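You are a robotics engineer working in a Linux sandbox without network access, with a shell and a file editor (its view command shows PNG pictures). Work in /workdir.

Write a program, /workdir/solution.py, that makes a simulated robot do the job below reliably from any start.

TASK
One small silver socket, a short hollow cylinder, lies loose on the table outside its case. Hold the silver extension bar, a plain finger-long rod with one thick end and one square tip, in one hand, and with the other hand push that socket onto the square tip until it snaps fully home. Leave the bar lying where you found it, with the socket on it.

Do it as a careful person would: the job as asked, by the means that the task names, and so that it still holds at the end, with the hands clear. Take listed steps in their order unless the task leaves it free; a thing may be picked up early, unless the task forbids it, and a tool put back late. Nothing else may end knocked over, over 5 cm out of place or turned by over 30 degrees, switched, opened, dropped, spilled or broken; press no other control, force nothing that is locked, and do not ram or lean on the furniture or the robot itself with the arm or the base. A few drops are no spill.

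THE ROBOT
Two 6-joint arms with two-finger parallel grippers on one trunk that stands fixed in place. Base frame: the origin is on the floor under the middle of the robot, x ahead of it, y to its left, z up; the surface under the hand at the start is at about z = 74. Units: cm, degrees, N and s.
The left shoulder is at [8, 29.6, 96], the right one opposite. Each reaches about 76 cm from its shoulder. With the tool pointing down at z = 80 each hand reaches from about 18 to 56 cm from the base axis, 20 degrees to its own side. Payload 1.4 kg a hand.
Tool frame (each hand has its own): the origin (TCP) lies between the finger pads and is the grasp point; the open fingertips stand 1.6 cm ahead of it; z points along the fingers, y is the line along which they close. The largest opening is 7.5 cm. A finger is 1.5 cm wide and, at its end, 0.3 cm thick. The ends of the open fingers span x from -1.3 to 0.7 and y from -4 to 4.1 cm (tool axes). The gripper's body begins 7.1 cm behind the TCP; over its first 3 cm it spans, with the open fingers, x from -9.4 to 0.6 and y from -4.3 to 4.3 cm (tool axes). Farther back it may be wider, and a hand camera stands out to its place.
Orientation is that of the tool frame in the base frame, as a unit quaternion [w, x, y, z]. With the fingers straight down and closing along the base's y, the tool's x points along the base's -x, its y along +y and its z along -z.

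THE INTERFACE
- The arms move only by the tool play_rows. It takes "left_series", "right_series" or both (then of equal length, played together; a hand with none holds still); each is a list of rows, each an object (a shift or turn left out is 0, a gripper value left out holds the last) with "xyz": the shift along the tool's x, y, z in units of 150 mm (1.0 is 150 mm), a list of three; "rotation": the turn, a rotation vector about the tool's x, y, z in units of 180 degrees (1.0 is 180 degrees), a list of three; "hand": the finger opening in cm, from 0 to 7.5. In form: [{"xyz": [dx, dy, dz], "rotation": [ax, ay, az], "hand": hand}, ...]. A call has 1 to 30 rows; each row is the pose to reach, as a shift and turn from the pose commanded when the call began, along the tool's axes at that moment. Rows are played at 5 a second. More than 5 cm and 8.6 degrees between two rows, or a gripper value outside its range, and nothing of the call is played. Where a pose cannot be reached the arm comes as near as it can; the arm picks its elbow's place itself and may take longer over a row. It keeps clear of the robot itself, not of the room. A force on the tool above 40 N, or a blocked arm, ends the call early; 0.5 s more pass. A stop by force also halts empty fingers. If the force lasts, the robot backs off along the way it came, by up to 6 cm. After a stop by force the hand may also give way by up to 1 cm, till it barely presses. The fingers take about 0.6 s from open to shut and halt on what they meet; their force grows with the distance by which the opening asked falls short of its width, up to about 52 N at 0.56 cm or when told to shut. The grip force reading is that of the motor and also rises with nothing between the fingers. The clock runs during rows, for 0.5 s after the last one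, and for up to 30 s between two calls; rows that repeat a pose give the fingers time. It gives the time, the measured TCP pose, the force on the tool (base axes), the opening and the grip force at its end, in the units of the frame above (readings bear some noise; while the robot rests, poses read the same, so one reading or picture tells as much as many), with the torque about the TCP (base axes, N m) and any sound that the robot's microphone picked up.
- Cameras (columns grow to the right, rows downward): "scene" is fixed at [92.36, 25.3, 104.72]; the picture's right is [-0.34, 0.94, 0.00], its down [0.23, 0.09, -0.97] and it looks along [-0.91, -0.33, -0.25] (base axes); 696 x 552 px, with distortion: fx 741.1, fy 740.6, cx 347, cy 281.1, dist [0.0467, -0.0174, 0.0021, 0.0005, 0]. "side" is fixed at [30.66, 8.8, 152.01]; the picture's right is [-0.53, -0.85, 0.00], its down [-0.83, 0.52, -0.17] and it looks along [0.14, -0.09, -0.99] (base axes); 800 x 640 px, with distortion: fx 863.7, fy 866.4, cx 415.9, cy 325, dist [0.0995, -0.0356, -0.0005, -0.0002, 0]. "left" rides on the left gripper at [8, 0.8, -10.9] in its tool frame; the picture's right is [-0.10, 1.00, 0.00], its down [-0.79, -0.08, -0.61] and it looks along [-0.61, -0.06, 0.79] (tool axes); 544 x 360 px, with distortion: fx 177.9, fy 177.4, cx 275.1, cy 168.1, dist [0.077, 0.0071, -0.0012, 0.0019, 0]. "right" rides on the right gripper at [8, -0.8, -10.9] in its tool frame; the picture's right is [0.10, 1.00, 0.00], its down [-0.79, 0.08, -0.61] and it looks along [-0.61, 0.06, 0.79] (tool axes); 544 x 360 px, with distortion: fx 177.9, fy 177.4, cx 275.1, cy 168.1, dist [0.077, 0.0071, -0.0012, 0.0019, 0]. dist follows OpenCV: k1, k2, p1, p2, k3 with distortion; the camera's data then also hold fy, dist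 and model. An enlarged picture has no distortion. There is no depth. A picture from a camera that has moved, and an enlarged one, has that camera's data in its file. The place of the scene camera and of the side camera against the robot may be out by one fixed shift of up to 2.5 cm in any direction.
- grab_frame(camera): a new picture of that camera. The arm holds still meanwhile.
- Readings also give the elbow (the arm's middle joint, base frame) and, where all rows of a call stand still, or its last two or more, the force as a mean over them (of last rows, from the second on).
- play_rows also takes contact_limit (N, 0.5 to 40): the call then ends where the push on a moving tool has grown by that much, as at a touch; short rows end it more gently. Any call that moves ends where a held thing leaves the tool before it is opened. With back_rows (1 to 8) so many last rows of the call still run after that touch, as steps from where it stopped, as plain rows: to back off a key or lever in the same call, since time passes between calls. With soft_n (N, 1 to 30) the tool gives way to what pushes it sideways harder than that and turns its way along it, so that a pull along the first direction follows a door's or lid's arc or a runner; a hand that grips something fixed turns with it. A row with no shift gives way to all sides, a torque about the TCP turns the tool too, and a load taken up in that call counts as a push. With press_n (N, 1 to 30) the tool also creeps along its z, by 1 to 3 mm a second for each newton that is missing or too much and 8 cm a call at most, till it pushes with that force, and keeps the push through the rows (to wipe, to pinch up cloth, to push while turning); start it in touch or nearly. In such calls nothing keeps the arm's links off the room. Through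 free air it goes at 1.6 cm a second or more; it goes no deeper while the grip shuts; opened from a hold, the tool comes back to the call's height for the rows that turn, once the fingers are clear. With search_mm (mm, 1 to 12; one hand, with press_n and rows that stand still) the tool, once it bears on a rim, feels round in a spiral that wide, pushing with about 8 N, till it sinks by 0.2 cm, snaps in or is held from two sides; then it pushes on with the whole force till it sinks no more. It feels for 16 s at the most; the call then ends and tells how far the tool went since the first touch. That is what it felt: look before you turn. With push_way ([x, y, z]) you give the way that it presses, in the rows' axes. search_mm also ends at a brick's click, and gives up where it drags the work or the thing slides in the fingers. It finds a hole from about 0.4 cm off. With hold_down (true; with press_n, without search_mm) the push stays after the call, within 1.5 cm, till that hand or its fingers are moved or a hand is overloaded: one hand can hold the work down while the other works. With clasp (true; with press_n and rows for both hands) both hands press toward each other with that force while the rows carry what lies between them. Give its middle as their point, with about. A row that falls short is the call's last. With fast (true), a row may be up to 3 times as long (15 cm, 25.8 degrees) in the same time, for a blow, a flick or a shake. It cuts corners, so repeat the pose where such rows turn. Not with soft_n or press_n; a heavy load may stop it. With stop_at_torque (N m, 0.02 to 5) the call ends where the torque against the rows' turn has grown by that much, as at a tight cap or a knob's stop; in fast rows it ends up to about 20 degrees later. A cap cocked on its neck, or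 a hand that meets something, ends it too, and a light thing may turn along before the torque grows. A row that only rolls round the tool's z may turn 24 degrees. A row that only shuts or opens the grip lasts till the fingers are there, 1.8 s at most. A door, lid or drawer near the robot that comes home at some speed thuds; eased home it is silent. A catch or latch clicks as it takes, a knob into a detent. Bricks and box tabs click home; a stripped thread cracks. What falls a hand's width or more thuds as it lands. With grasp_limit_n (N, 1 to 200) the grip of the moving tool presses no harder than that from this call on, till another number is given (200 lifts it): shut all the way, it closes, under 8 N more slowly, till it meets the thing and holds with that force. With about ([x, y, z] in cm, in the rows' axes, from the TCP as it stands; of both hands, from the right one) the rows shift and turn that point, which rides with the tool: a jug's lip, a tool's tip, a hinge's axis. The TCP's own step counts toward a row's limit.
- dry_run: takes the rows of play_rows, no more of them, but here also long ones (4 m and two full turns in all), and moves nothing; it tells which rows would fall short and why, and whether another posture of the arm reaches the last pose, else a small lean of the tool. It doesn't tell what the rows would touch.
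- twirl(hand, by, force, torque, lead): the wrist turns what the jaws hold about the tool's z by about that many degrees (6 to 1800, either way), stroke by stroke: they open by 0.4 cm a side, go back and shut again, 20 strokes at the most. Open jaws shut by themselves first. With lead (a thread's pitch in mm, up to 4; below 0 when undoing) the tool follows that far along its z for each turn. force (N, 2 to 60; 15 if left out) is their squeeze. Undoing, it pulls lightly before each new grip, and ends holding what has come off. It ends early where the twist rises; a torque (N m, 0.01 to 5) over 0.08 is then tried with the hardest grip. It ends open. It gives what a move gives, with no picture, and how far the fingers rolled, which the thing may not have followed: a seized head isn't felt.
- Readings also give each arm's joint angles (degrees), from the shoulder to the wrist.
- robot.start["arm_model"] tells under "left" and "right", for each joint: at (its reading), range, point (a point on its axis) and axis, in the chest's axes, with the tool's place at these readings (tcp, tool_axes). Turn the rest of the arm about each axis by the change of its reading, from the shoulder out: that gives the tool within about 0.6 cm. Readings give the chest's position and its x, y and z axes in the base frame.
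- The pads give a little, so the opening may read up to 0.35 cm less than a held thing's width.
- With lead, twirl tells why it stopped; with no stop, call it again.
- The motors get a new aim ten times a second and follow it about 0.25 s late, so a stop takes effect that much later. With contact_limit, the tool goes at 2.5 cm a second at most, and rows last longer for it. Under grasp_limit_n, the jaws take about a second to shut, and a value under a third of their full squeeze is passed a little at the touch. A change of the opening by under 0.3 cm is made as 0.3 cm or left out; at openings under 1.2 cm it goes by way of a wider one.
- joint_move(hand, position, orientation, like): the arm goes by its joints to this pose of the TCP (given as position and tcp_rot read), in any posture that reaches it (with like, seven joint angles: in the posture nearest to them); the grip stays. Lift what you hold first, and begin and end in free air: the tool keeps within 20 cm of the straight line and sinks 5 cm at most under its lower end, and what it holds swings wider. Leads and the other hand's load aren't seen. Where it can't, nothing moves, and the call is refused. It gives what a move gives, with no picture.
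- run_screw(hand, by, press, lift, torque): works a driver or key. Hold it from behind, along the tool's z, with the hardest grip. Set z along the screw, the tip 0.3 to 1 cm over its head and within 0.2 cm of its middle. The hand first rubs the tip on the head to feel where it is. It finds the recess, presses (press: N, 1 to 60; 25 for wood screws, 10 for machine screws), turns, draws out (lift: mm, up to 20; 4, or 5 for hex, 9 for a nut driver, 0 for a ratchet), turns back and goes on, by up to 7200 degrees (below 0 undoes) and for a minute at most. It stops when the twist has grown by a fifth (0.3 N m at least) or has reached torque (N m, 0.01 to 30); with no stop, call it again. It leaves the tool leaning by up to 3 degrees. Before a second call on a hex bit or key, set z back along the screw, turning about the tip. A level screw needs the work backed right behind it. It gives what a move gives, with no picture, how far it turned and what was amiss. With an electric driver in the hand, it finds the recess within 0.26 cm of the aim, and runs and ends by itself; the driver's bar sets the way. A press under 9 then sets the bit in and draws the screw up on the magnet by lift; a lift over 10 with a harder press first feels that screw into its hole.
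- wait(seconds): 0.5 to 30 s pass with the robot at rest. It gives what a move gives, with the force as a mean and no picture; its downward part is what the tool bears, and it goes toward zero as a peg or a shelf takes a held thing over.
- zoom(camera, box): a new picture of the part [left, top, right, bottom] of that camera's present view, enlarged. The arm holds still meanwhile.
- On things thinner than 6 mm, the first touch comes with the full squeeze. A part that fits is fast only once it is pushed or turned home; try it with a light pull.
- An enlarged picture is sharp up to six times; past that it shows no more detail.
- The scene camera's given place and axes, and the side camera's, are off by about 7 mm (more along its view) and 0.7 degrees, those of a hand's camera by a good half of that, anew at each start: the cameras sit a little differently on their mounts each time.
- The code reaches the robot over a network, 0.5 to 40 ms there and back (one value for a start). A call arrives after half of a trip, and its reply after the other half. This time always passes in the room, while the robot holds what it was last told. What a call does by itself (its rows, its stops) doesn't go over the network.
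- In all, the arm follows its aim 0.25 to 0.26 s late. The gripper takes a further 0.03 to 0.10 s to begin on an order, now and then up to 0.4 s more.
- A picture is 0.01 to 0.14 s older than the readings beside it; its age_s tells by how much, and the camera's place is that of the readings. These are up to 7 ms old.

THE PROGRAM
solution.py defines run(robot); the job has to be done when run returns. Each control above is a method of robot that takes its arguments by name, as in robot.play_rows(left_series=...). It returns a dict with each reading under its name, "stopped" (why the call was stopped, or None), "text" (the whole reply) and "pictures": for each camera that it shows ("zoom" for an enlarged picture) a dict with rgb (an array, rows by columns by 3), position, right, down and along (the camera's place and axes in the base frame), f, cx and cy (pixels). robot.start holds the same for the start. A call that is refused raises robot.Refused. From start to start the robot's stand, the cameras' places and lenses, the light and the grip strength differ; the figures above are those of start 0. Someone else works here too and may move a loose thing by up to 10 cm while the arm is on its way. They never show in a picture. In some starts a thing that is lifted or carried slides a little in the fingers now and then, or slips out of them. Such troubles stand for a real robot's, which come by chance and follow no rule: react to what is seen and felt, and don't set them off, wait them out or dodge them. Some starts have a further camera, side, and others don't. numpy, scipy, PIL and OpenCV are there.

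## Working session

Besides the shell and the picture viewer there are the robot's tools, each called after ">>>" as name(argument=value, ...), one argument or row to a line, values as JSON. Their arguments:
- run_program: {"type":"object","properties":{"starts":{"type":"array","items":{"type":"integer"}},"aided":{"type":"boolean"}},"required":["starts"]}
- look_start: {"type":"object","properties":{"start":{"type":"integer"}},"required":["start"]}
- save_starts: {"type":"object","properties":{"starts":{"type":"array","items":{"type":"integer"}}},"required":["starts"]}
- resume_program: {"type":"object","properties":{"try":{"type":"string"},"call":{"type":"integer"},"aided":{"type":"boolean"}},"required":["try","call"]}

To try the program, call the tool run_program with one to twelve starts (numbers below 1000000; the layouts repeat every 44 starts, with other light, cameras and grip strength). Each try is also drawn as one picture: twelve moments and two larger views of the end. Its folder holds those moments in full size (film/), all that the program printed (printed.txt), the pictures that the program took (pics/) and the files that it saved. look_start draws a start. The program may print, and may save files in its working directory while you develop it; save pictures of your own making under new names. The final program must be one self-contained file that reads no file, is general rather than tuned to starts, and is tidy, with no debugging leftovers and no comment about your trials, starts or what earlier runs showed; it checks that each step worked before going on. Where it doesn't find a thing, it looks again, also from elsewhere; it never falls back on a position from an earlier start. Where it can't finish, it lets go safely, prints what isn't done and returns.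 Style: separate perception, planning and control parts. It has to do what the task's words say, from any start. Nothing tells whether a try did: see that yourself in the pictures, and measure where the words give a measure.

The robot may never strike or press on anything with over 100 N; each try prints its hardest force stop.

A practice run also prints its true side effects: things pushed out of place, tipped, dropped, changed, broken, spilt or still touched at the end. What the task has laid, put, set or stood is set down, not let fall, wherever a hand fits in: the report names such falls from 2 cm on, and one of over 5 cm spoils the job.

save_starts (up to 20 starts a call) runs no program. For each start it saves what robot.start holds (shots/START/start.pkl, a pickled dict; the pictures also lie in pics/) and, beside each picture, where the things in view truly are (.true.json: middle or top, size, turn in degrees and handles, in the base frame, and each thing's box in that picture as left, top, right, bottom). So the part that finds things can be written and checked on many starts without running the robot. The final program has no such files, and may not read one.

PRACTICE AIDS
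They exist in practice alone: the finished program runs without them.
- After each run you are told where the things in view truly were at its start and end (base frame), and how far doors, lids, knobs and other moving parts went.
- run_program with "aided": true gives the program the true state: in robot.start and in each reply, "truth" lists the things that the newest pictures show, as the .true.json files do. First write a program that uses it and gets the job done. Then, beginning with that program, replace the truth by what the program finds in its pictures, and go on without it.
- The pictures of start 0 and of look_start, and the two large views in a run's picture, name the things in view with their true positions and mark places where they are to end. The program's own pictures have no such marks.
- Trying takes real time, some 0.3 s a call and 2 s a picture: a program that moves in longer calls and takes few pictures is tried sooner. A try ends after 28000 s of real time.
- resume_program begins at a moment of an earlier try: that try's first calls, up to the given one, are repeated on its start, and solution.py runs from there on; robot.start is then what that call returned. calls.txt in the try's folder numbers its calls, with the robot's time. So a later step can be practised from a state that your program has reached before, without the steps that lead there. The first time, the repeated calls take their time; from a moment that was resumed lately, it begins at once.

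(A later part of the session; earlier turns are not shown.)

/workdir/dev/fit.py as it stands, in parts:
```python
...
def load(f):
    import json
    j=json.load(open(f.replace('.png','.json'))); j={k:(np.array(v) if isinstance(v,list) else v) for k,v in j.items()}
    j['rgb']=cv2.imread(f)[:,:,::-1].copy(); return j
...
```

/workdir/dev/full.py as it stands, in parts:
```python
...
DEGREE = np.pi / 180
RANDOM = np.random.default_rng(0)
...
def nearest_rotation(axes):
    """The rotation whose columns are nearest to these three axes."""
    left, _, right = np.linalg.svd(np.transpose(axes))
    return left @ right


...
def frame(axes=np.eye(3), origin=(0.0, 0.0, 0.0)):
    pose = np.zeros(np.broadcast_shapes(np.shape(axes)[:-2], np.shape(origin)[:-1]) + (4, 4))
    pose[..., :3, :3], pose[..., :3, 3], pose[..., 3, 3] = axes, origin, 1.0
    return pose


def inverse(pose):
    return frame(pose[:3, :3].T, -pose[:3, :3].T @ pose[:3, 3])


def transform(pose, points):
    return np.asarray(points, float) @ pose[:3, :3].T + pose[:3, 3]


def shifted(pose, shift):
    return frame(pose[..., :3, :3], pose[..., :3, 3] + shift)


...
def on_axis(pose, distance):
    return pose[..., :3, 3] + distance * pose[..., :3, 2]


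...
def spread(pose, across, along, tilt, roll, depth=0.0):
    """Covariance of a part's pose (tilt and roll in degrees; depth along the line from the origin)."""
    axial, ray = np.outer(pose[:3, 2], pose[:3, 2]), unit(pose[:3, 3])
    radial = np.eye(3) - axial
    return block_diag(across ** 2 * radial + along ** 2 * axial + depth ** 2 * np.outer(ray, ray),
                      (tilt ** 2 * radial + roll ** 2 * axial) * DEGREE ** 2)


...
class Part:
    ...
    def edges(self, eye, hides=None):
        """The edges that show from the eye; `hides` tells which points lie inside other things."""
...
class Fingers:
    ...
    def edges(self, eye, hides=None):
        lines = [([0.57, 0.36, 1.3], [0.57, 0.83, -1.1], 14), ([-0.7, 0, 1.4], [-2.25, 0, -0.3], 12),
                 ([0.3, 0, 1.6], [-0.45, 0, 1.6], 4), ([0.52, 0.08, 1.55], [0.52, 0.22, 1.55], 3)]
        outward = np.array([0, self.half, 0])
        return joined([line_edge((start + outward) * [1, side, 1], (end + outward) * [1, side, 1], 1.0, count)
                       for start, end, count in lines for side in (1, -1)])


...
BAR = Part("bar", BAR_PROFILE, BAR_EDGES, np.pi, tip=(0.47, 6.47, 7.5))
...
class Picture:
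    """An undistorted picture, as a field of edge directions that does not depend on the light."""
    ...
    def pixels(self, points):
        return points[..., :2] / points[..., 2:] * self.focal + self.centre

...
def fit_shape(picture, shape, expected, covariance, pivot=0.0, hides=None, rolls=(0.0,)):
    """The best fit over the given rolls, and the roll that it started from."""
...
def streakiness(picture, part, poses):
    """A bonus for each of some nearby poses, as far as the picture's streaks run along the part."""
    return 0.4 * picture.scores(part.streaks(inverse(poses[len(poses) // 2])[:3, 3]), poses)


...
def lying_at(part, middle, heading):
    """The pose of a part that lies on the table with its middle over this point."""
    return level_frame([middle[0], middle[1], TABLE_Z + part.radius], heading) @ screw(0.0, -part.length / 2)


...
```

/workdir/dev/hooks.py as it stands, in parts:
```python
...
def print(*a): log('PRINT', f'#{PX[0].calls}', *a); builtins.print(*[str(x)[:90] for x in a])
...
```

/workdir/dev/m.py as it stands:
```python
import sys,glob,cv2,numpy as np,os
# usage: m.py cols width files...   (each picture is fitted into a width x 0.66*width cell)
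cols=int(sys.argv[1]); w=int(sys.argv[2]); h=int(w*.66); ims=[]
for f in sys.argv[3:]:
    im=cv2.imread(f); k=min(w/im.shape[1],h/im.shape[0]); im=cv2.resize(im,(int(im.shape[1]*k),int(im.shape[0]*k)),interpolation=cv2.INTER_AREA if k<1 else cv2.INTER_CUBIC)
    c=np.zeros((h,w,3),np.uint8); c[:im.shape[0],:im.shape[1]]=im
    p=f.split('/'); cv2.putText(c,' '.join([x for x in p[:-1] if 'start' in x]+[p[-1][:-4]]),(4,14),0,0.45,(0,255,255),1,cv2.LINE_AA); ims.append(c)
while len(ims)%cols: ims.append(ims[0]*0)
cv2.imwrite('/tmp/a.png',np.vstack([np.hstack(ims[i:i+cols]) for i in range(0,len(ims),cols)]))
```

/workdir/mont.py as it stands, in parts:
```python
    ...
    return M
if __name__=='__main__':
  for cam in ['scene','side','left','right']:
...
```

View /workdir/runs/033_start45/film.png

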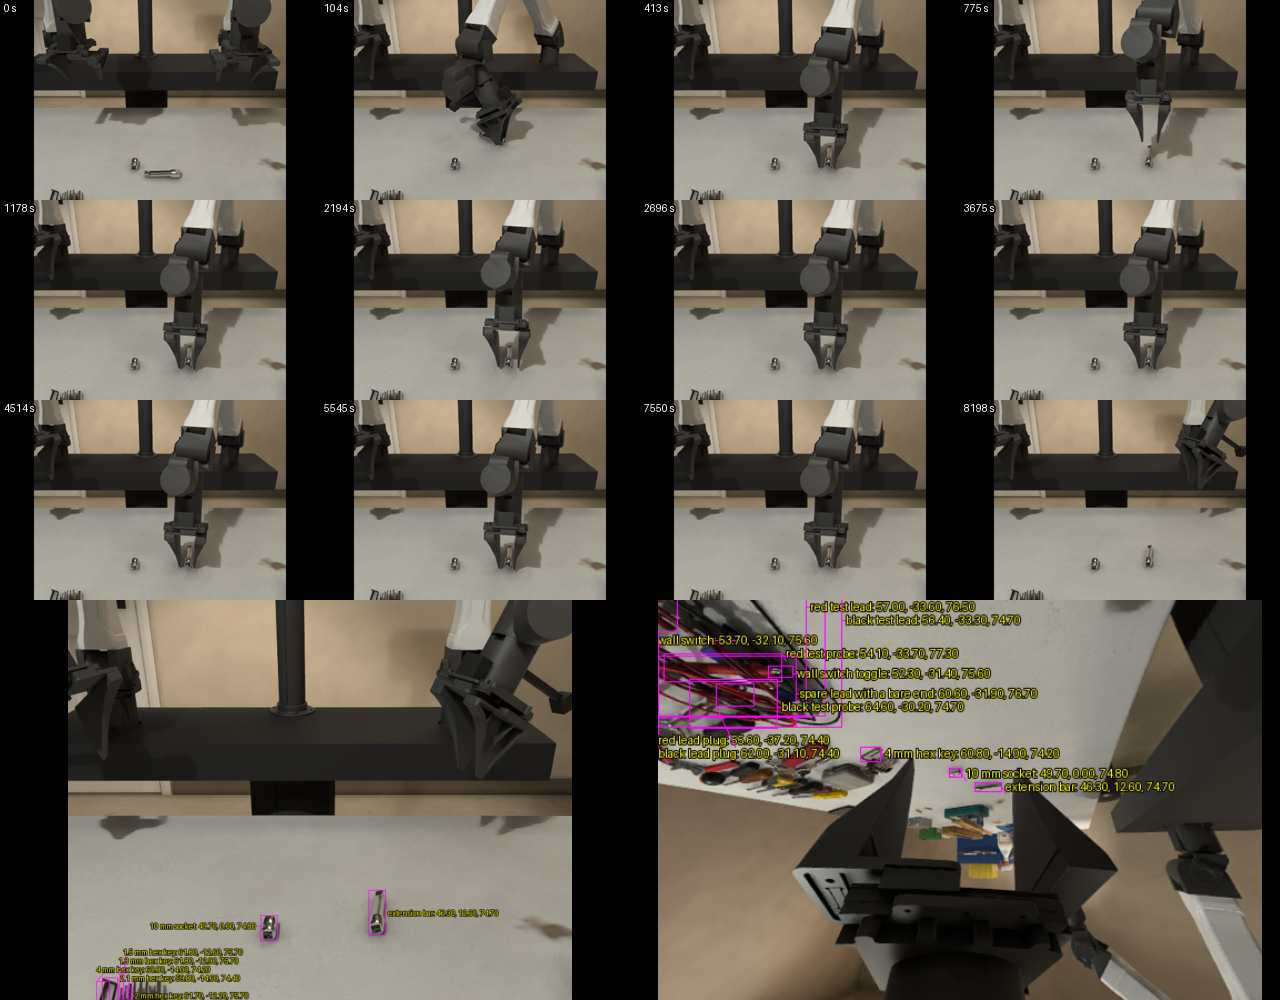

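```bash
cd /workdir; python3 - <<'E'
import pickle
t=pickle.load(open('runs/033_start45/trace.pkl','rb'))
for n,r in t:
    if 123<=n<=162 or 2508<=n<=2514: print(n,r['left_position'],r['left_tcp_rot'],r['left_wrist_force'],r['left_moment'],r['left_joint angles'],r['left_width'])
E
cd runs/033_start45; python3 ../../dev/m.py 2 1200 o127.jpg o131.jpg o134.jpg o152.jpg
```

```text
123 [43.79, 10.47, 83.1] [0.277, 0.075, 0.958, -0.022] [-0.3, 0.0, 1.4] [0.06, 0.05, 0.05] [29.8, 24.6, 0.0, 113.2, 11.5, 101.0, 17.8] 7.45
126 [48.45, 11.14, 79.88] [0.244, 0.067, 0.967, -0.018] [-3.6, 0.3, 0.9] [-0.02, -0.08, 0.05] [25.4, 37.5, 0.0, 99.3, 16.0, 98.1, 15.5] 5.47
128 [49.28, 11.15, 77.69] [0.255, 0.07, 0.964, -0.02] [-0.1, -0.4, 2.4] [-0.02, 0.05, 0.05] [25.0, 40.8, 0.0, 99.8, 10.8, 98.0, 14.7] 3.95
129 [49.1, 11.32, 76.83] [0.247, 0.069, 0.966, -0.02] [-3.3, 1.0, 1.6] [0.01, -0.01, 0.03] [24.8, 42.0, 0.0, 99.8, 10.4, 97.6, 14.7] 3.95
130 [49.13, 11.27, 77.05] [0.247, 0.07, 0.966, -0.016] [-2.3, 0.7, -1.0] [-0.04, -0.03, -0.03] [25.0, 41.9, 0.0, 99.3, 11.2, 98.1, 14.7] 3.95
132 [49.6, 11.12, 76.72] [0.247, 0.075, 0.966, -0.019] [-3.0, 0.3, 0.8] [0.02, 0.06, 0.06] [24.8, 43.1, 0.0, 98.1, 11.1, 97.6, 14.0] 3.34
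133 [49.66, 11.2, 76.35] [0.244, 0.077, 0.966, -0.02] [-4.0, 1.5, 1.2] [-0.01, -0.02, 0.08] [24.6, 43.8, 0.0, 97.7, 11.0, 97.2, 13.7] 3.34
135 [50.14, 10.97, 76.35] [0.252, 0.082, 0.964, -0.024] [-1.0, -0.6, 3.3] [0.02, 0.1, 0.04] [24.5, 44.2, 0.0, 97.3, 9.9, 96.9, 13.0] 2.96
136 [50.13, 10.99, 76.26] [0.252, 0.082, 0.964, -0.025] [-0.5, -0.8, 5.9] [-0.02, 0.13, -0.02] [24.5, 44.3, 0.0, 97.4, 9.8, 96.9, 13.1] 2.96
137 [50.13, 11.0, 76.23] [0.252, 0.084, 0.964, -0.024] [-0.2, -1.0, 8.5] [-0.04, 0.14, 0.01] [24.5, 44.3, 0.0, 97.4, 9.7, 96.8, 12.8] 2.96
138 [50.13, 11.0, 76.22] [0.252, 0.082, 0.964, -0.025] [-0.8, -1.5, 8.4] [-0.05, 0.18, -0.08] [24.5, 44.2, 0.0, 97.6, 9.5, 96.8, 13.0] 2.96
139 [50.13, 11.02, 76.23] [0.252, 0.081, 0.964, -0.025] [-6.0, 1.1, 7.4] [-0.04, 0.01, -0.08] [24.4, 44.2, 0.0, 97.5, 9.6, 96.7, 13.0] 2.96
140 [50.13, 11.02, 76.2] [0.252, 0.081, 0.964, -0.025] [-4.1, 0.1, 9.2] [-0.05, 0.1, -0.07] [24.4, 44.3, 0.0, 97.6, 9.6, 96.7, 13.0] 2.96
141 [50.14, 11.02, 76.2] [0.252, 0.082, 0.964, -0.026] [-2.4, -0.4, 9.1] [-0.02, 0.21, -0.07] [24.4, 44.3, 0.0, 97.6, 9.5, 96.6, 13.0] 2.96
142 [50.14, 11.02, 76.21] [0.252, 0.082, 0.964, -0.026] [-3.6, 0.3, 9.7] [-0.04, 0.18, -0.04] [24.4, 44.3, 0.0, 97.5, 9.6, 96.7, 13.0] 2.96
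144 [50.14, 10.93, 76.3] [0.255, 0.082, 0.963, -0.027] [0.9, -0.6, 4.3] [-0.07, 0.13, 0.01] [24.5, 44.0, 0.0, 97.9, 9.1, 96.6, 13.0] 2.96
145 [50.13, 11.06, 76.18] [0.255, 0.081, 0.963, -0.027] [-0.9, -1.9, 10.8] [-0.09, 0.21, -0.06] [24.4, 44.1, 0.0, 98.2, 8.7, 96.7, 13.0] 2.96
146 [50.12, 11.08, 76.17] [0.255, 0.081, 0.963, -0.027] [-2.2, -1.0, 11.0] [-0.07, 0.18, -0.08] [24.3, 44.1, 0.0, 98.2, 8.7, 96.7, 13.0] 2.96
147 [50.1, 11.04, 76.17] [0.255, 0.081, 0.963, -0.026] [-2.9, 0.7, 10.9] [-0.17, 0.18, -0.08] [24.5, 44.1, 0.0, 98.2, 8.7, 96.8, 13.0] 2.96
148 [50.11, 11.07, 76.16] [0.255, 0.081, 0.963, -0.026] [-3.3, -0.3, 11.4] [-0.14, 0.24, -0.05] [24.4, 44.1, 0.0, 98.2, 8.7, 96.8, 13.0] 2.96
149 [50.11, 11.07, 76.15] [0.255, 0.081, 0.963, -0.026] [-2.8, 0.3, 11.4] [-0.1, 0.28, -0.08] [24.4, 44.1, 0.0, 98.2, 8.7, 96.8, 13.0] 2.96
150 [50.12, 11.08, 76.15] [0.255, 0.081, 0.963, -0.026] [-1.7, -1.2, 11.7] [-0.06, 0.25, -0.05] [24.4, 44.1, 0.0, 98.2, 8.7, 96.8, 13.0] 2.96
151 [50.12, 11.08, 76.14] [0.255, 0.081, 0.963, -0.026] [-2.2, -1.2, 11.9] [-0.07, 0.24, -0.01] [24.4, 44.1, 0.0, 98.2, 8.7, 96.8, 13.0] 2.96
153 [50.12, 10.96, 76.33] [0.259, 0.081, 0.962, -0.028] [2.2, -1.4, 5.0] [-0.04, 0.21, -0.07] [24.5, 43.7, 0.0, 98.7, 8.2, 96.7, 13.1] 2.96
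154 [50.11, 11.06, 76.14] [0.258, 0.081, 0.962, -0.027] [-4.6, 0.6, 12.9] [-0.06, 0.23, -0.11] [24.4, 43.9, 0.0, 98.9, 7.8, 96.8, 13.1] 2.96
155 [50.11, 11.07, 76.14] [0.259, 0.081, 0.962, -0.027] [-4.1, 0.0, 12.6] [-0.06, 0.24, -0.07] [24.4, 43.9, 0.0, 98.9, 7.8, 96.8, 13.1] 2.96
156 [50.11, 11.07, 76.14] [0.259, 0.081, 0.962, -0.027] [-3.7, -0.2, 11.4] [-0.04, 0.26, -0.12] [24.4, 43.9, 0.0, 98.9, 7.8, 96.8, 13.1] 2.96
157 [50.11, 11.07, 76.14] [0.259, 0.081, 0.962, -0.027] [-3.7, 0.1, 11.8] [-0.05, 0.27, -0.07] [24.4, 43.9, 0.0, 98.9, 7.8, 96.8, 13.1] 2.96
158 [50.11, 11.07, 76.14] [0.259, 0.081, 0.962, -0.027] [-3.7, 1.0, 10.4] [-0.01, 0.21, -0.06] [24.4, 43.9, 0.0, 98.9, 7.8, 96.8, 13.1] 2.96
159 [50.11, 11.07, 76.14] [0.259, 0.081, 0.962, -0.027] [-3.7, -1.2, 11.9] [0.0, 0.23, -0.08] [24.4, 43.9, 0.0, 98.9, 7.8, 96.8, 13.1] 2.96
160 [50.11, 11.07, 76.14] [0.259, 0.081, 0.962, -0.027] [-4.5, 0.7, 12.2] [-0.03, 0.22, -0.08] [24.4, 43.9, 0.0, 98.9, 7.8, 96.8, 13.1] 2.96
162 [50.09, 10.97, 76.31] [0.259, 0.081, 0.962, -0.028] [-2.7, 1.1, 3.5] [-0.09, 0.03, -0.09] [24.5, 43.6, 0.0, 98.9, 8.0, 96.7, 13.1] 2.96
2508 [49.8, 11.29, 77.24] [0.219, 0.068, 0.973, -0.015] [1.7, -0.2, -0.6] [0.02, -0.05, 0.02] [24.2, 44.5, 0.0, 92.8, 18.1, 96.8, 14.6] 3.99
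2509 [49.26, 11.38, 76.82] [0.213, 0.07, 0.975, -0.014] [1.2, 0.3, 0.3] [-0.01, -0.02, -0.01] [24.3, 44.6, 0.0, 93.6, 18.2, 96.8, 14.7] 3.99
2510 [49.44, 11.62, 76.88] [0.214, 0.067, 0.975, -0.012] [-2.6, 1.4, 0.0] [-0.01, 0.0, 0.0] [24.0, 44.6, 0.0, 93.5, 18.2, 97.0, 14.7] 3.99
2511 [49.47, 11.29, 76.99] [0.215, 0.069, 0.974, -0.015] [-2.5, 2.1, 0.0] [0.01, 0.0, 0.04] [24.3, 44.5, 0.0, 93.2, 18.2, 96.8, 14.8] 3.99
2513 [49.74, 11.06, 76.38] [0.236, 0.075, 0.969, -0.021] [0.5, 0.5, 2.0] [-0.07, 0.01, -0.03] [24.5, 44.5, 0.0, 96.0, 13.0, 96.9, 14.0] 3.38
2514 [49.46, 11.17, 83.36] [0.228, 0.077, 0.971, -0.017] [0.3, 0.8, -2.1] [-0.02, -0.07, -0.01] [24.6, 36.8, 0.0, 91.0, 26.7, 96.9, 13.9] 3.38
```

View /tmp/a.png

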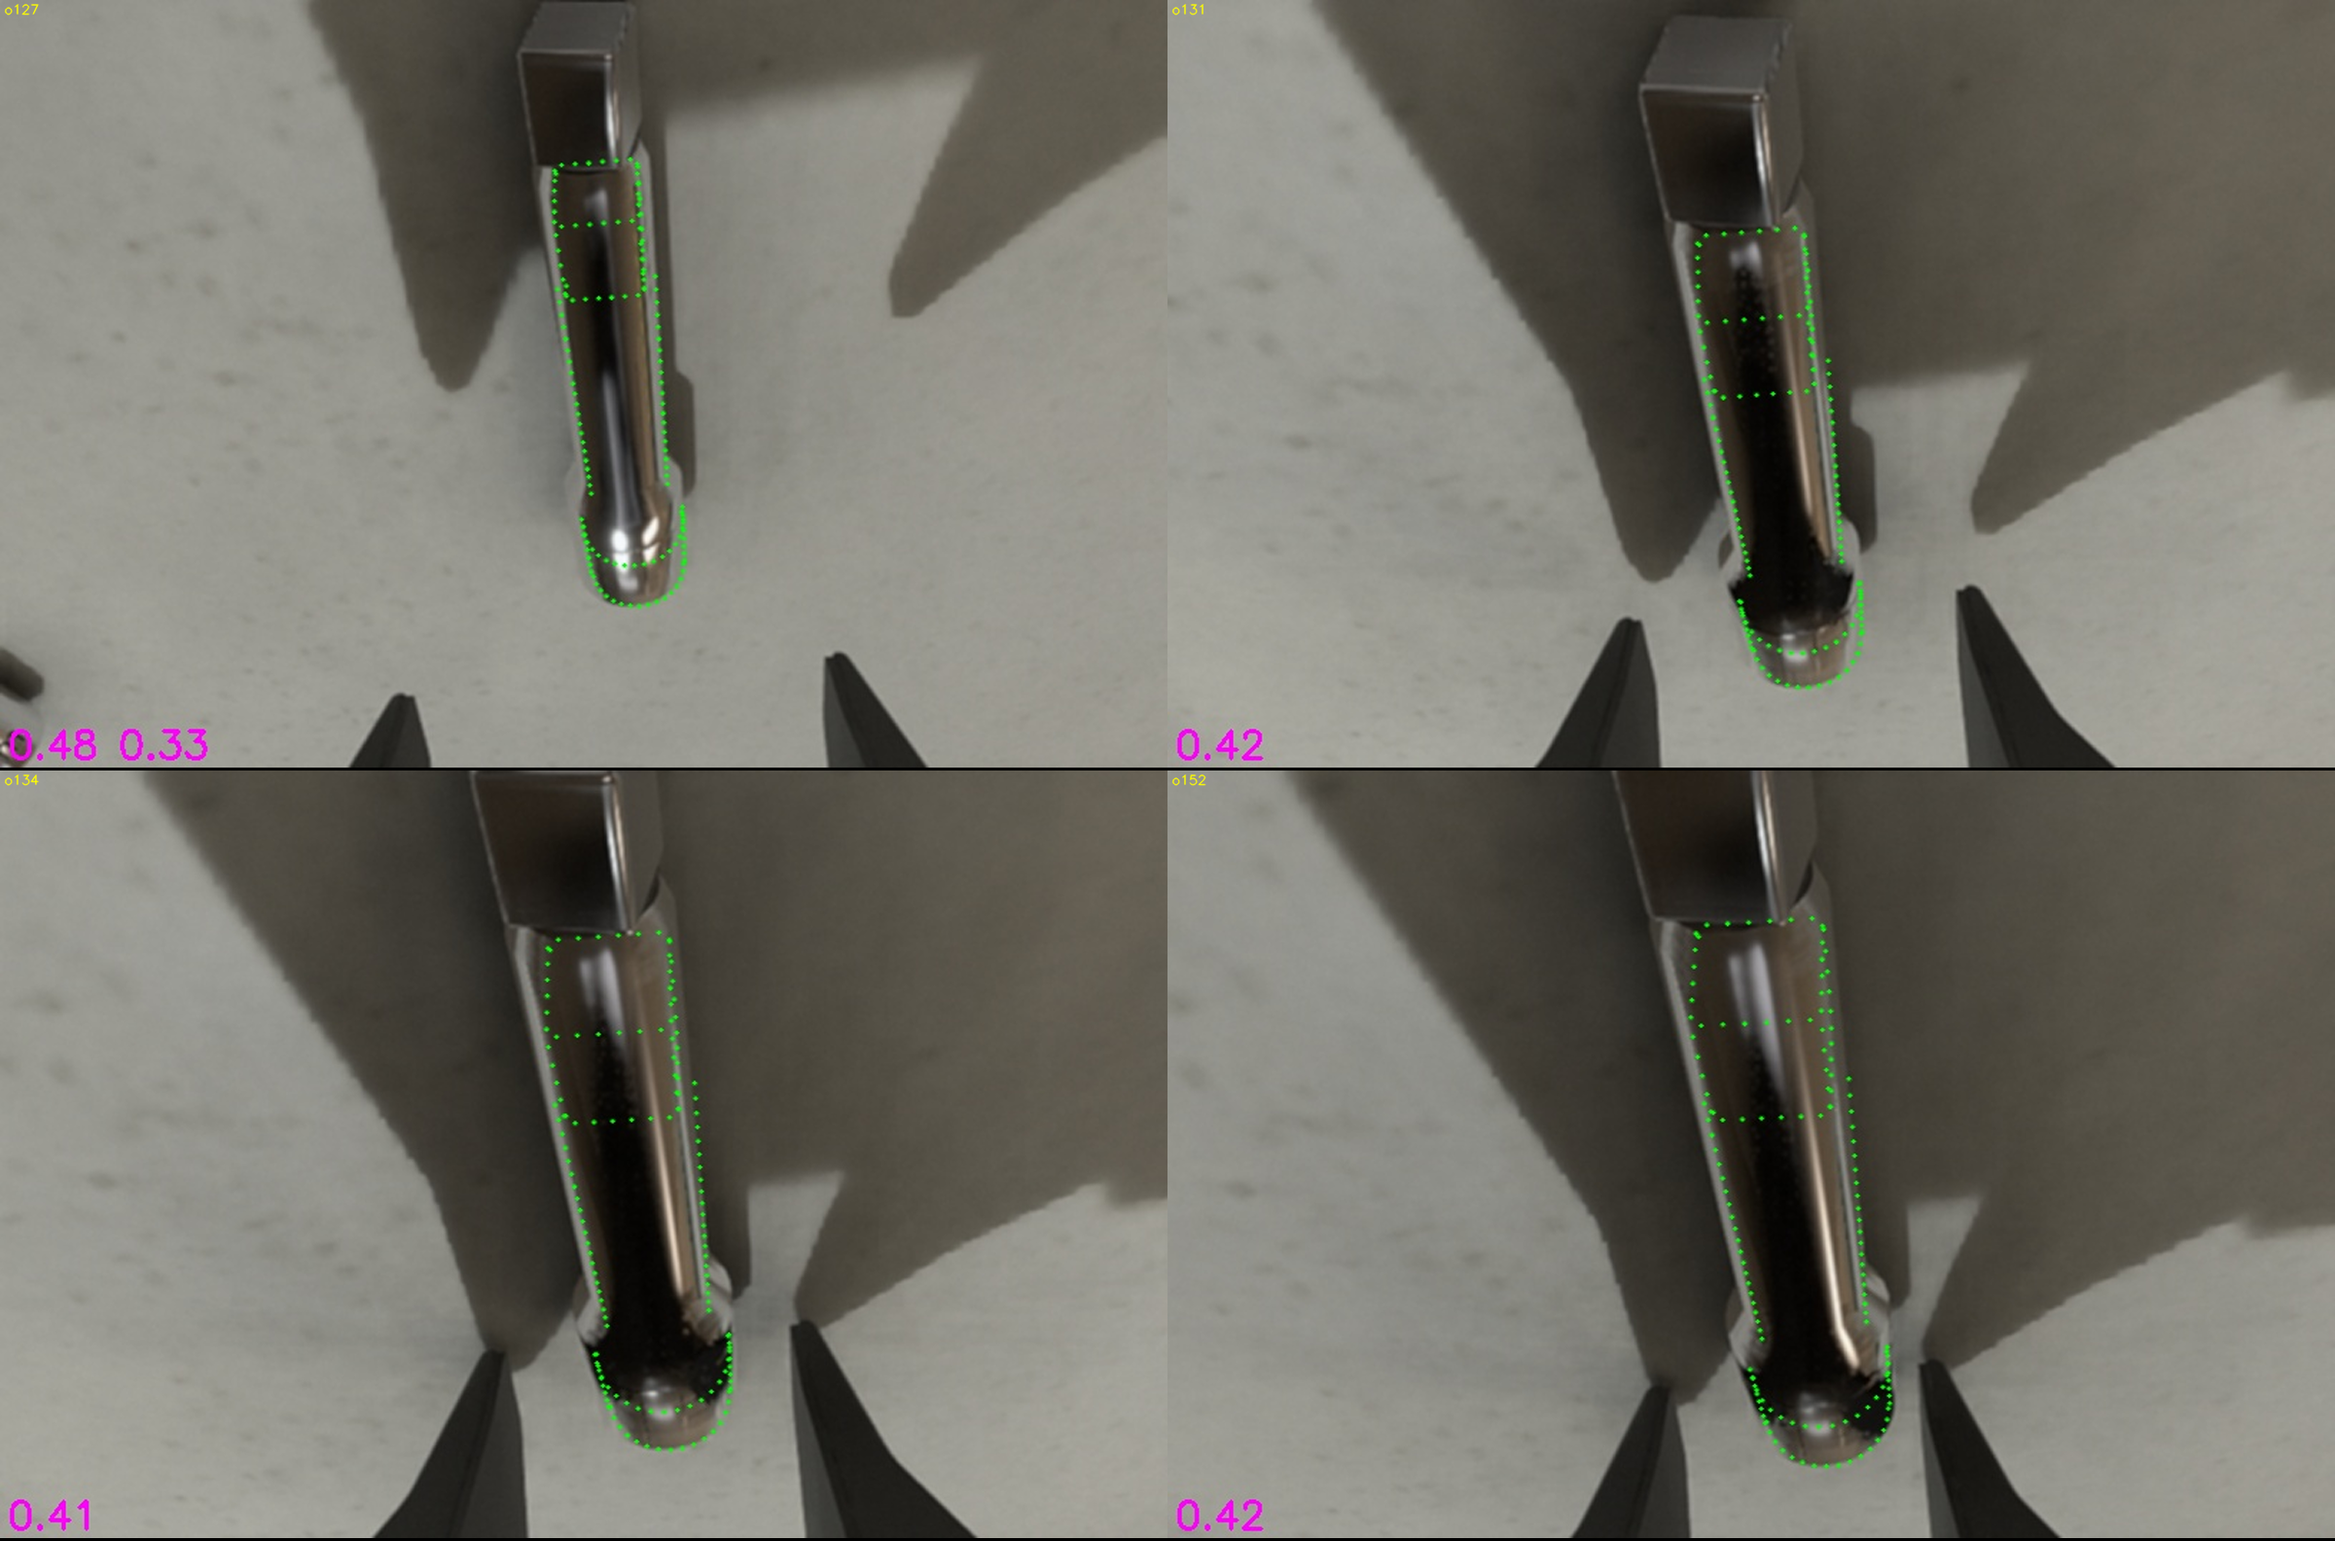

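```bash
cd /workdir; cat dev/replay.py | head -60; ls runs/033_start45/pics | sed -n 8,24p; ls runs/033_start45/*.pkl | head -8; cd runs/033_start45; python3 ../../dev/m.py 2 900 o122.jpg o125.jpg o230.jpg o233.jpg
```

```text
"""usage: replay.py RUN [extra.py]: runs the present src on the recorded replies of a run (perception test)"""
import sys, pickle, glob, json, re, os, cv2, numpy as np
run_dir = '/workdir/runs/' + sys.argv[1]; start = re.search(r'start(\d+)', run_dir).group(1)
def picture(f):
    j = json.load(open(f[:-4] + '.json')); j['rgb'] = cv2.imread(f)[..., ::-1].copy(); return j
class Replay:
    Refused = RuntimeError
    def __init__(s):
        s.start = pickle.load(open(f'/workdir/shots/{start}/start.pkl', 'rb'))
        tr = dict(pickle.load(open(run_dir + '/trace.pkl', 'rb'))); zs = iter(sorted(glob.glob(run_dir + '/pics/*zoom.png')))
        n = len(open(run_dir + '/calls.txt').read().strip().split('\n'))
        s.rec = [tr.get(i) or next(zs, None) for i in range(1, n + 1)]; s.i = 0; s.last = s.start
    def play_rows(s, **k):
        s.skip(); return {**s.last, 'text': '', 'stopped': None}
    def skip(s):
        while s.i < len(s.rec) and isinstance(s.rec[s.i], dict): s.last = s.rec[s.i]; s.i += 1
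    def zoom(s, **k):
        s.skip()
        if s.i >= len(s.rec) or s.rec[s.i] is None: raise SystemExit
        s.i += 1; return {**s.last, 'text': '', 'pictures': {'zoom': picture(s.rec[s.i - 1])}}

os.makedirs('/tmp/rp/' + sys.argv[1], exist_ok=True); os.chdir('/tmp/rp/' + sys.argv[1])
for f in glob.glob('*'): os.remove(f)
exec(open('/workdir/dev/full.py').read() + open('/workdir/dev/hooks.py').read())
Rig.settle = lambda *a, **k: None
def _stop(*a, **k): raise SystemExit
Joiner.engage = _stop
for f in sys.argv[2:]: exec(open(f).read())
run(Replay())
000_side.png
004_zoom.json
004_zoom.png
005_zoom.json
005_zoom.png
006_zoom.json
006_zoom.png
007_zoom.json
007_zoom.png
008_zoom.json
008_zoom.png
009_zoom.json
009_zoom.png
013_zoom.json
013_zoom.png
014_zoom.json
014_zoom.png
runs/033_start45/state_1081_take.pkl
runs/033_start45/state_1081_take_stock.pkl
runs/033_start45/state_115_take.pkl
runs/033_start45/state_115_take_stock.pkl
runs/033_start45/state_1617_take.pkl
runs/033_start45/state_1617_take_stock.pkl
runs/033_start45/state_1_take.pkl
runs/033_start45/state_2168_take.pkl
```

View /tmp/a.png

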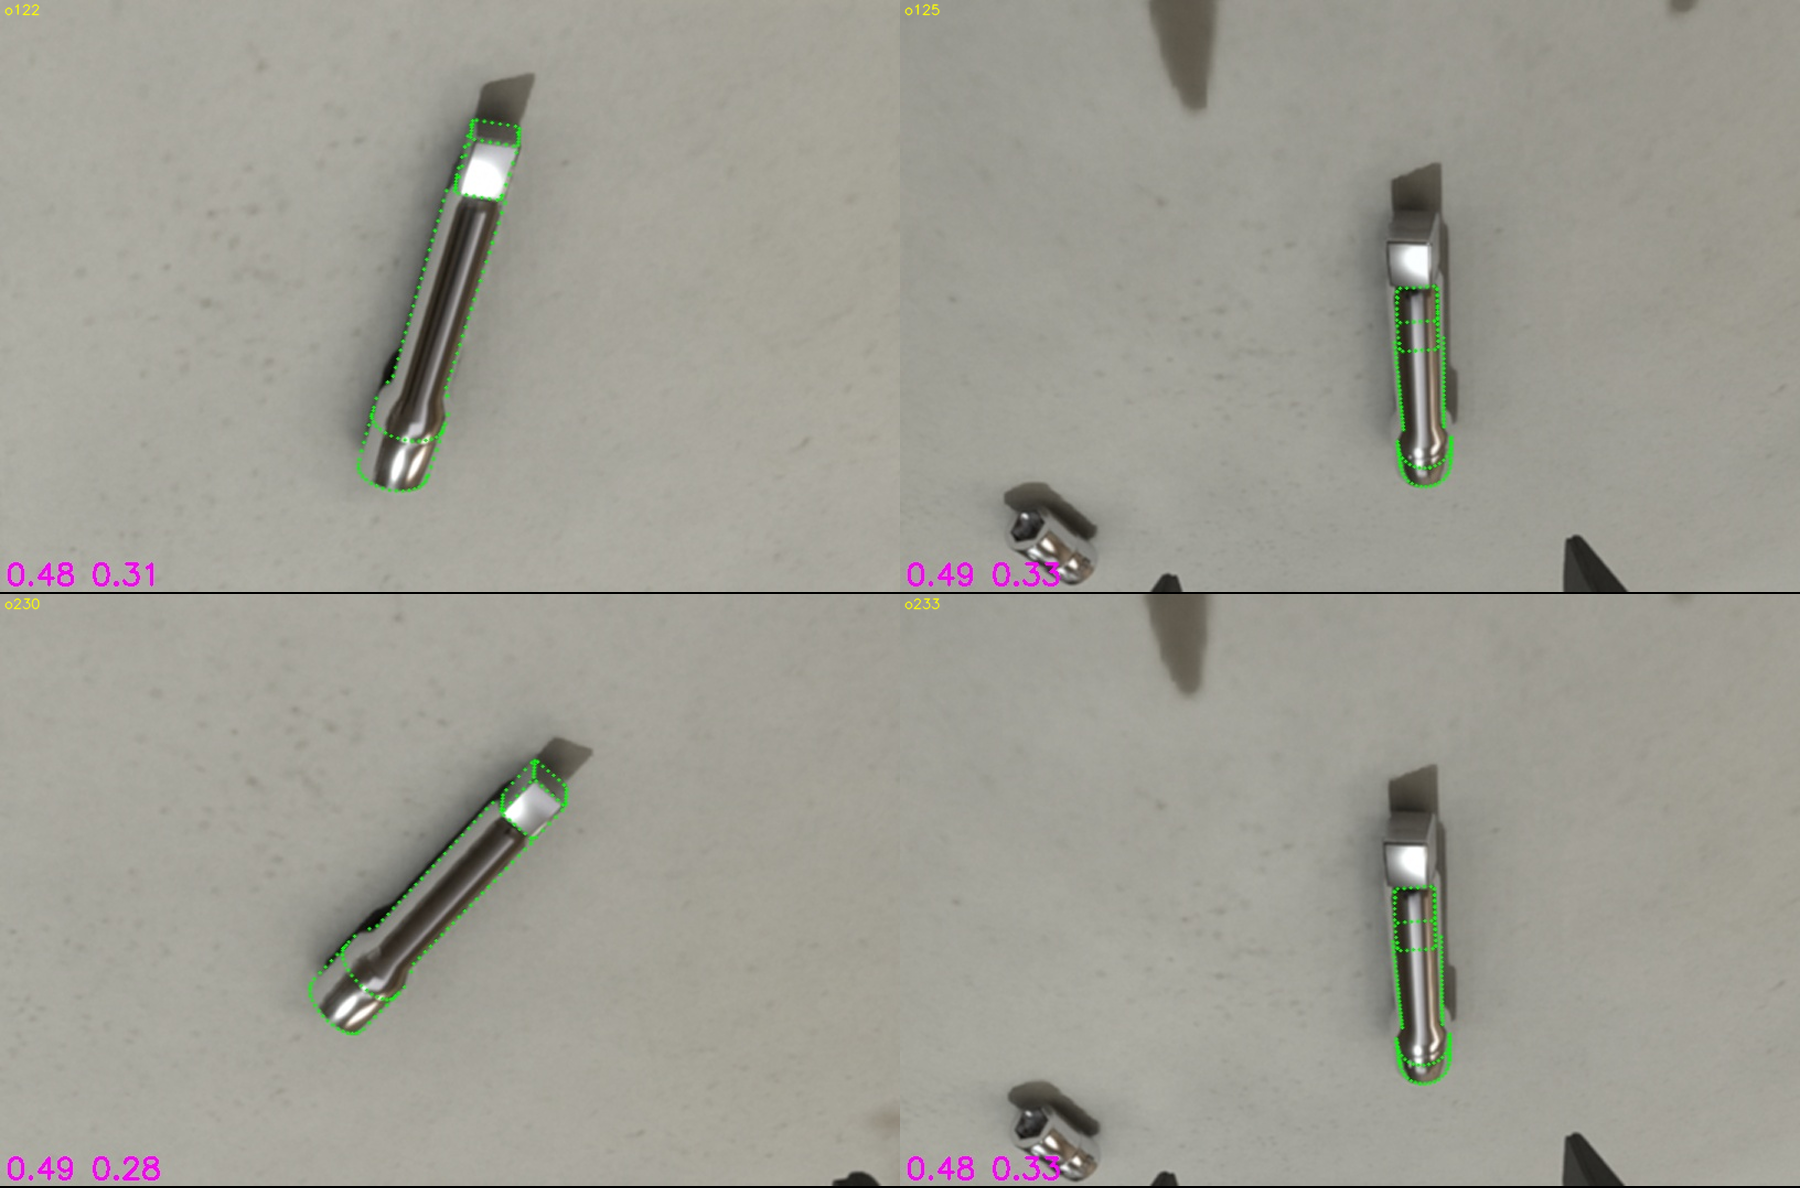

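```bash
cd /workdir; cat > dev/z1.py <<'E'
import json, sys
exec(open('/workdir/dev/full.py').read())
np.set_printoptions(precision=2, suppress=True, linewidth=200)
def load(f):
    j = json.load(open(f + '.json')); j['rgb'] = cv2.imread(f + '.png')[..., ::-1].copy()
    return Picture(j), frame(nearest_rotation([j['right'], j['down'], j['along']]), j['position'])
def draw(pic, part, pose):
    im = cv2.resize(cv2.cvtColor(pic.rgb, cv2.COLOR_RGB2BGR), None, fx=1.5, fy=1.5, interpolation=cv2.INTER_CUBIC)
    for p in pic.pixels(transform(pose, part.edges(inverse(pose)[:3, 3]).points)):
        cv2.circle(im, tuple(int(v) for v in ((p + .5) * 1.5 - .5) * 4), 4, (0, 255, 0), -1, cv2.LINE_AA, 2)
    return im
if __name__ == '__main__':
  out = []
  for n in (126, 128, 132, 135):
    pic, eye = load(f'/workdir/runs/033_start45/pics/{n}_zoom')
    base = inverse(eye) @ lying_at(BAR, (45.6, 10.5), 171 * DEGREE)
    res = []
    for k in range(14):
        e = shifted(base, RANDOM.normal(0, 0.9, 3))
        f, r = fit_shape(pic, BAR, e, spread(e, .6, .6, 4, 6), 3.75, None, (0.0,))
        res.append((f.score, f.pose))
    res.sort(key=lambda r: -r[0])
    print(n)
    for s, p in res: 
        w = eye @ p; print('  ', round(s, 2), on_axis(w, 3.75), w[:3, 2], 'streak', streakiness(pic, BAR, p[None])[0].round(2))
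    tall = max((r for r in res if r[0] > 0.3), key=lambda r: on_axis(eye @ r[1], 3.75)[2])
    cv2.imwrite(f'/tmp/z{n}.png', draw(pic, BAR, res[0][1])); 
E
python3 dev/z1.py; python3 dev/m.py 2 800 /tmp/z126.png /tmp/z128.png /tmp/z132.png /tmp/z135.png
```

```text
Traceback (most recent call last):
  File "/workdir/dev/z1.py", line 15, in <module>
    pic, eye = load(f'/workdir/runs/033_start45/pics/{n}_zoom')
               ~~~~^^^^^^^^^^^^^^^^^^^^^^^^^^^^^^^^^^^^^^^^^^^^
  File "/workdir/dev/z1.py", line 5, in load
    j = json.load(open(f + '.json')); j['rgb'] = cv2.imread(f + '.png')[..., ::-1].copy()
                  ~~~~^^^^^^^^^^^^^
FileNotFoundError: [Errno 2] No such file or directory: '/workdir/runs/033_start45/pics/126_zoom.json'
[ WARN:0@0.007] global loadsave.cpp:275 findDecoder imread_('/tmp/z126.png'): can't open/read file: check file path/integrity
Traceback (most recent call last):
  File "/workdir/dev/m.py", line 5, in <module>
    im=cv2.imread(f); k=min(w/im.shape[1],h/im.shape[0]); im=cv2.resize(im,(int(im.shape[1]*k),int(im.shape[0]*k)),interpolation=cv2.INTER_AREA if k<1 else cv2.INTER_CUBIC)
                              ^^^^^^^^
AttributeError: 'NoneType' object has no attribute 'shape'
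```

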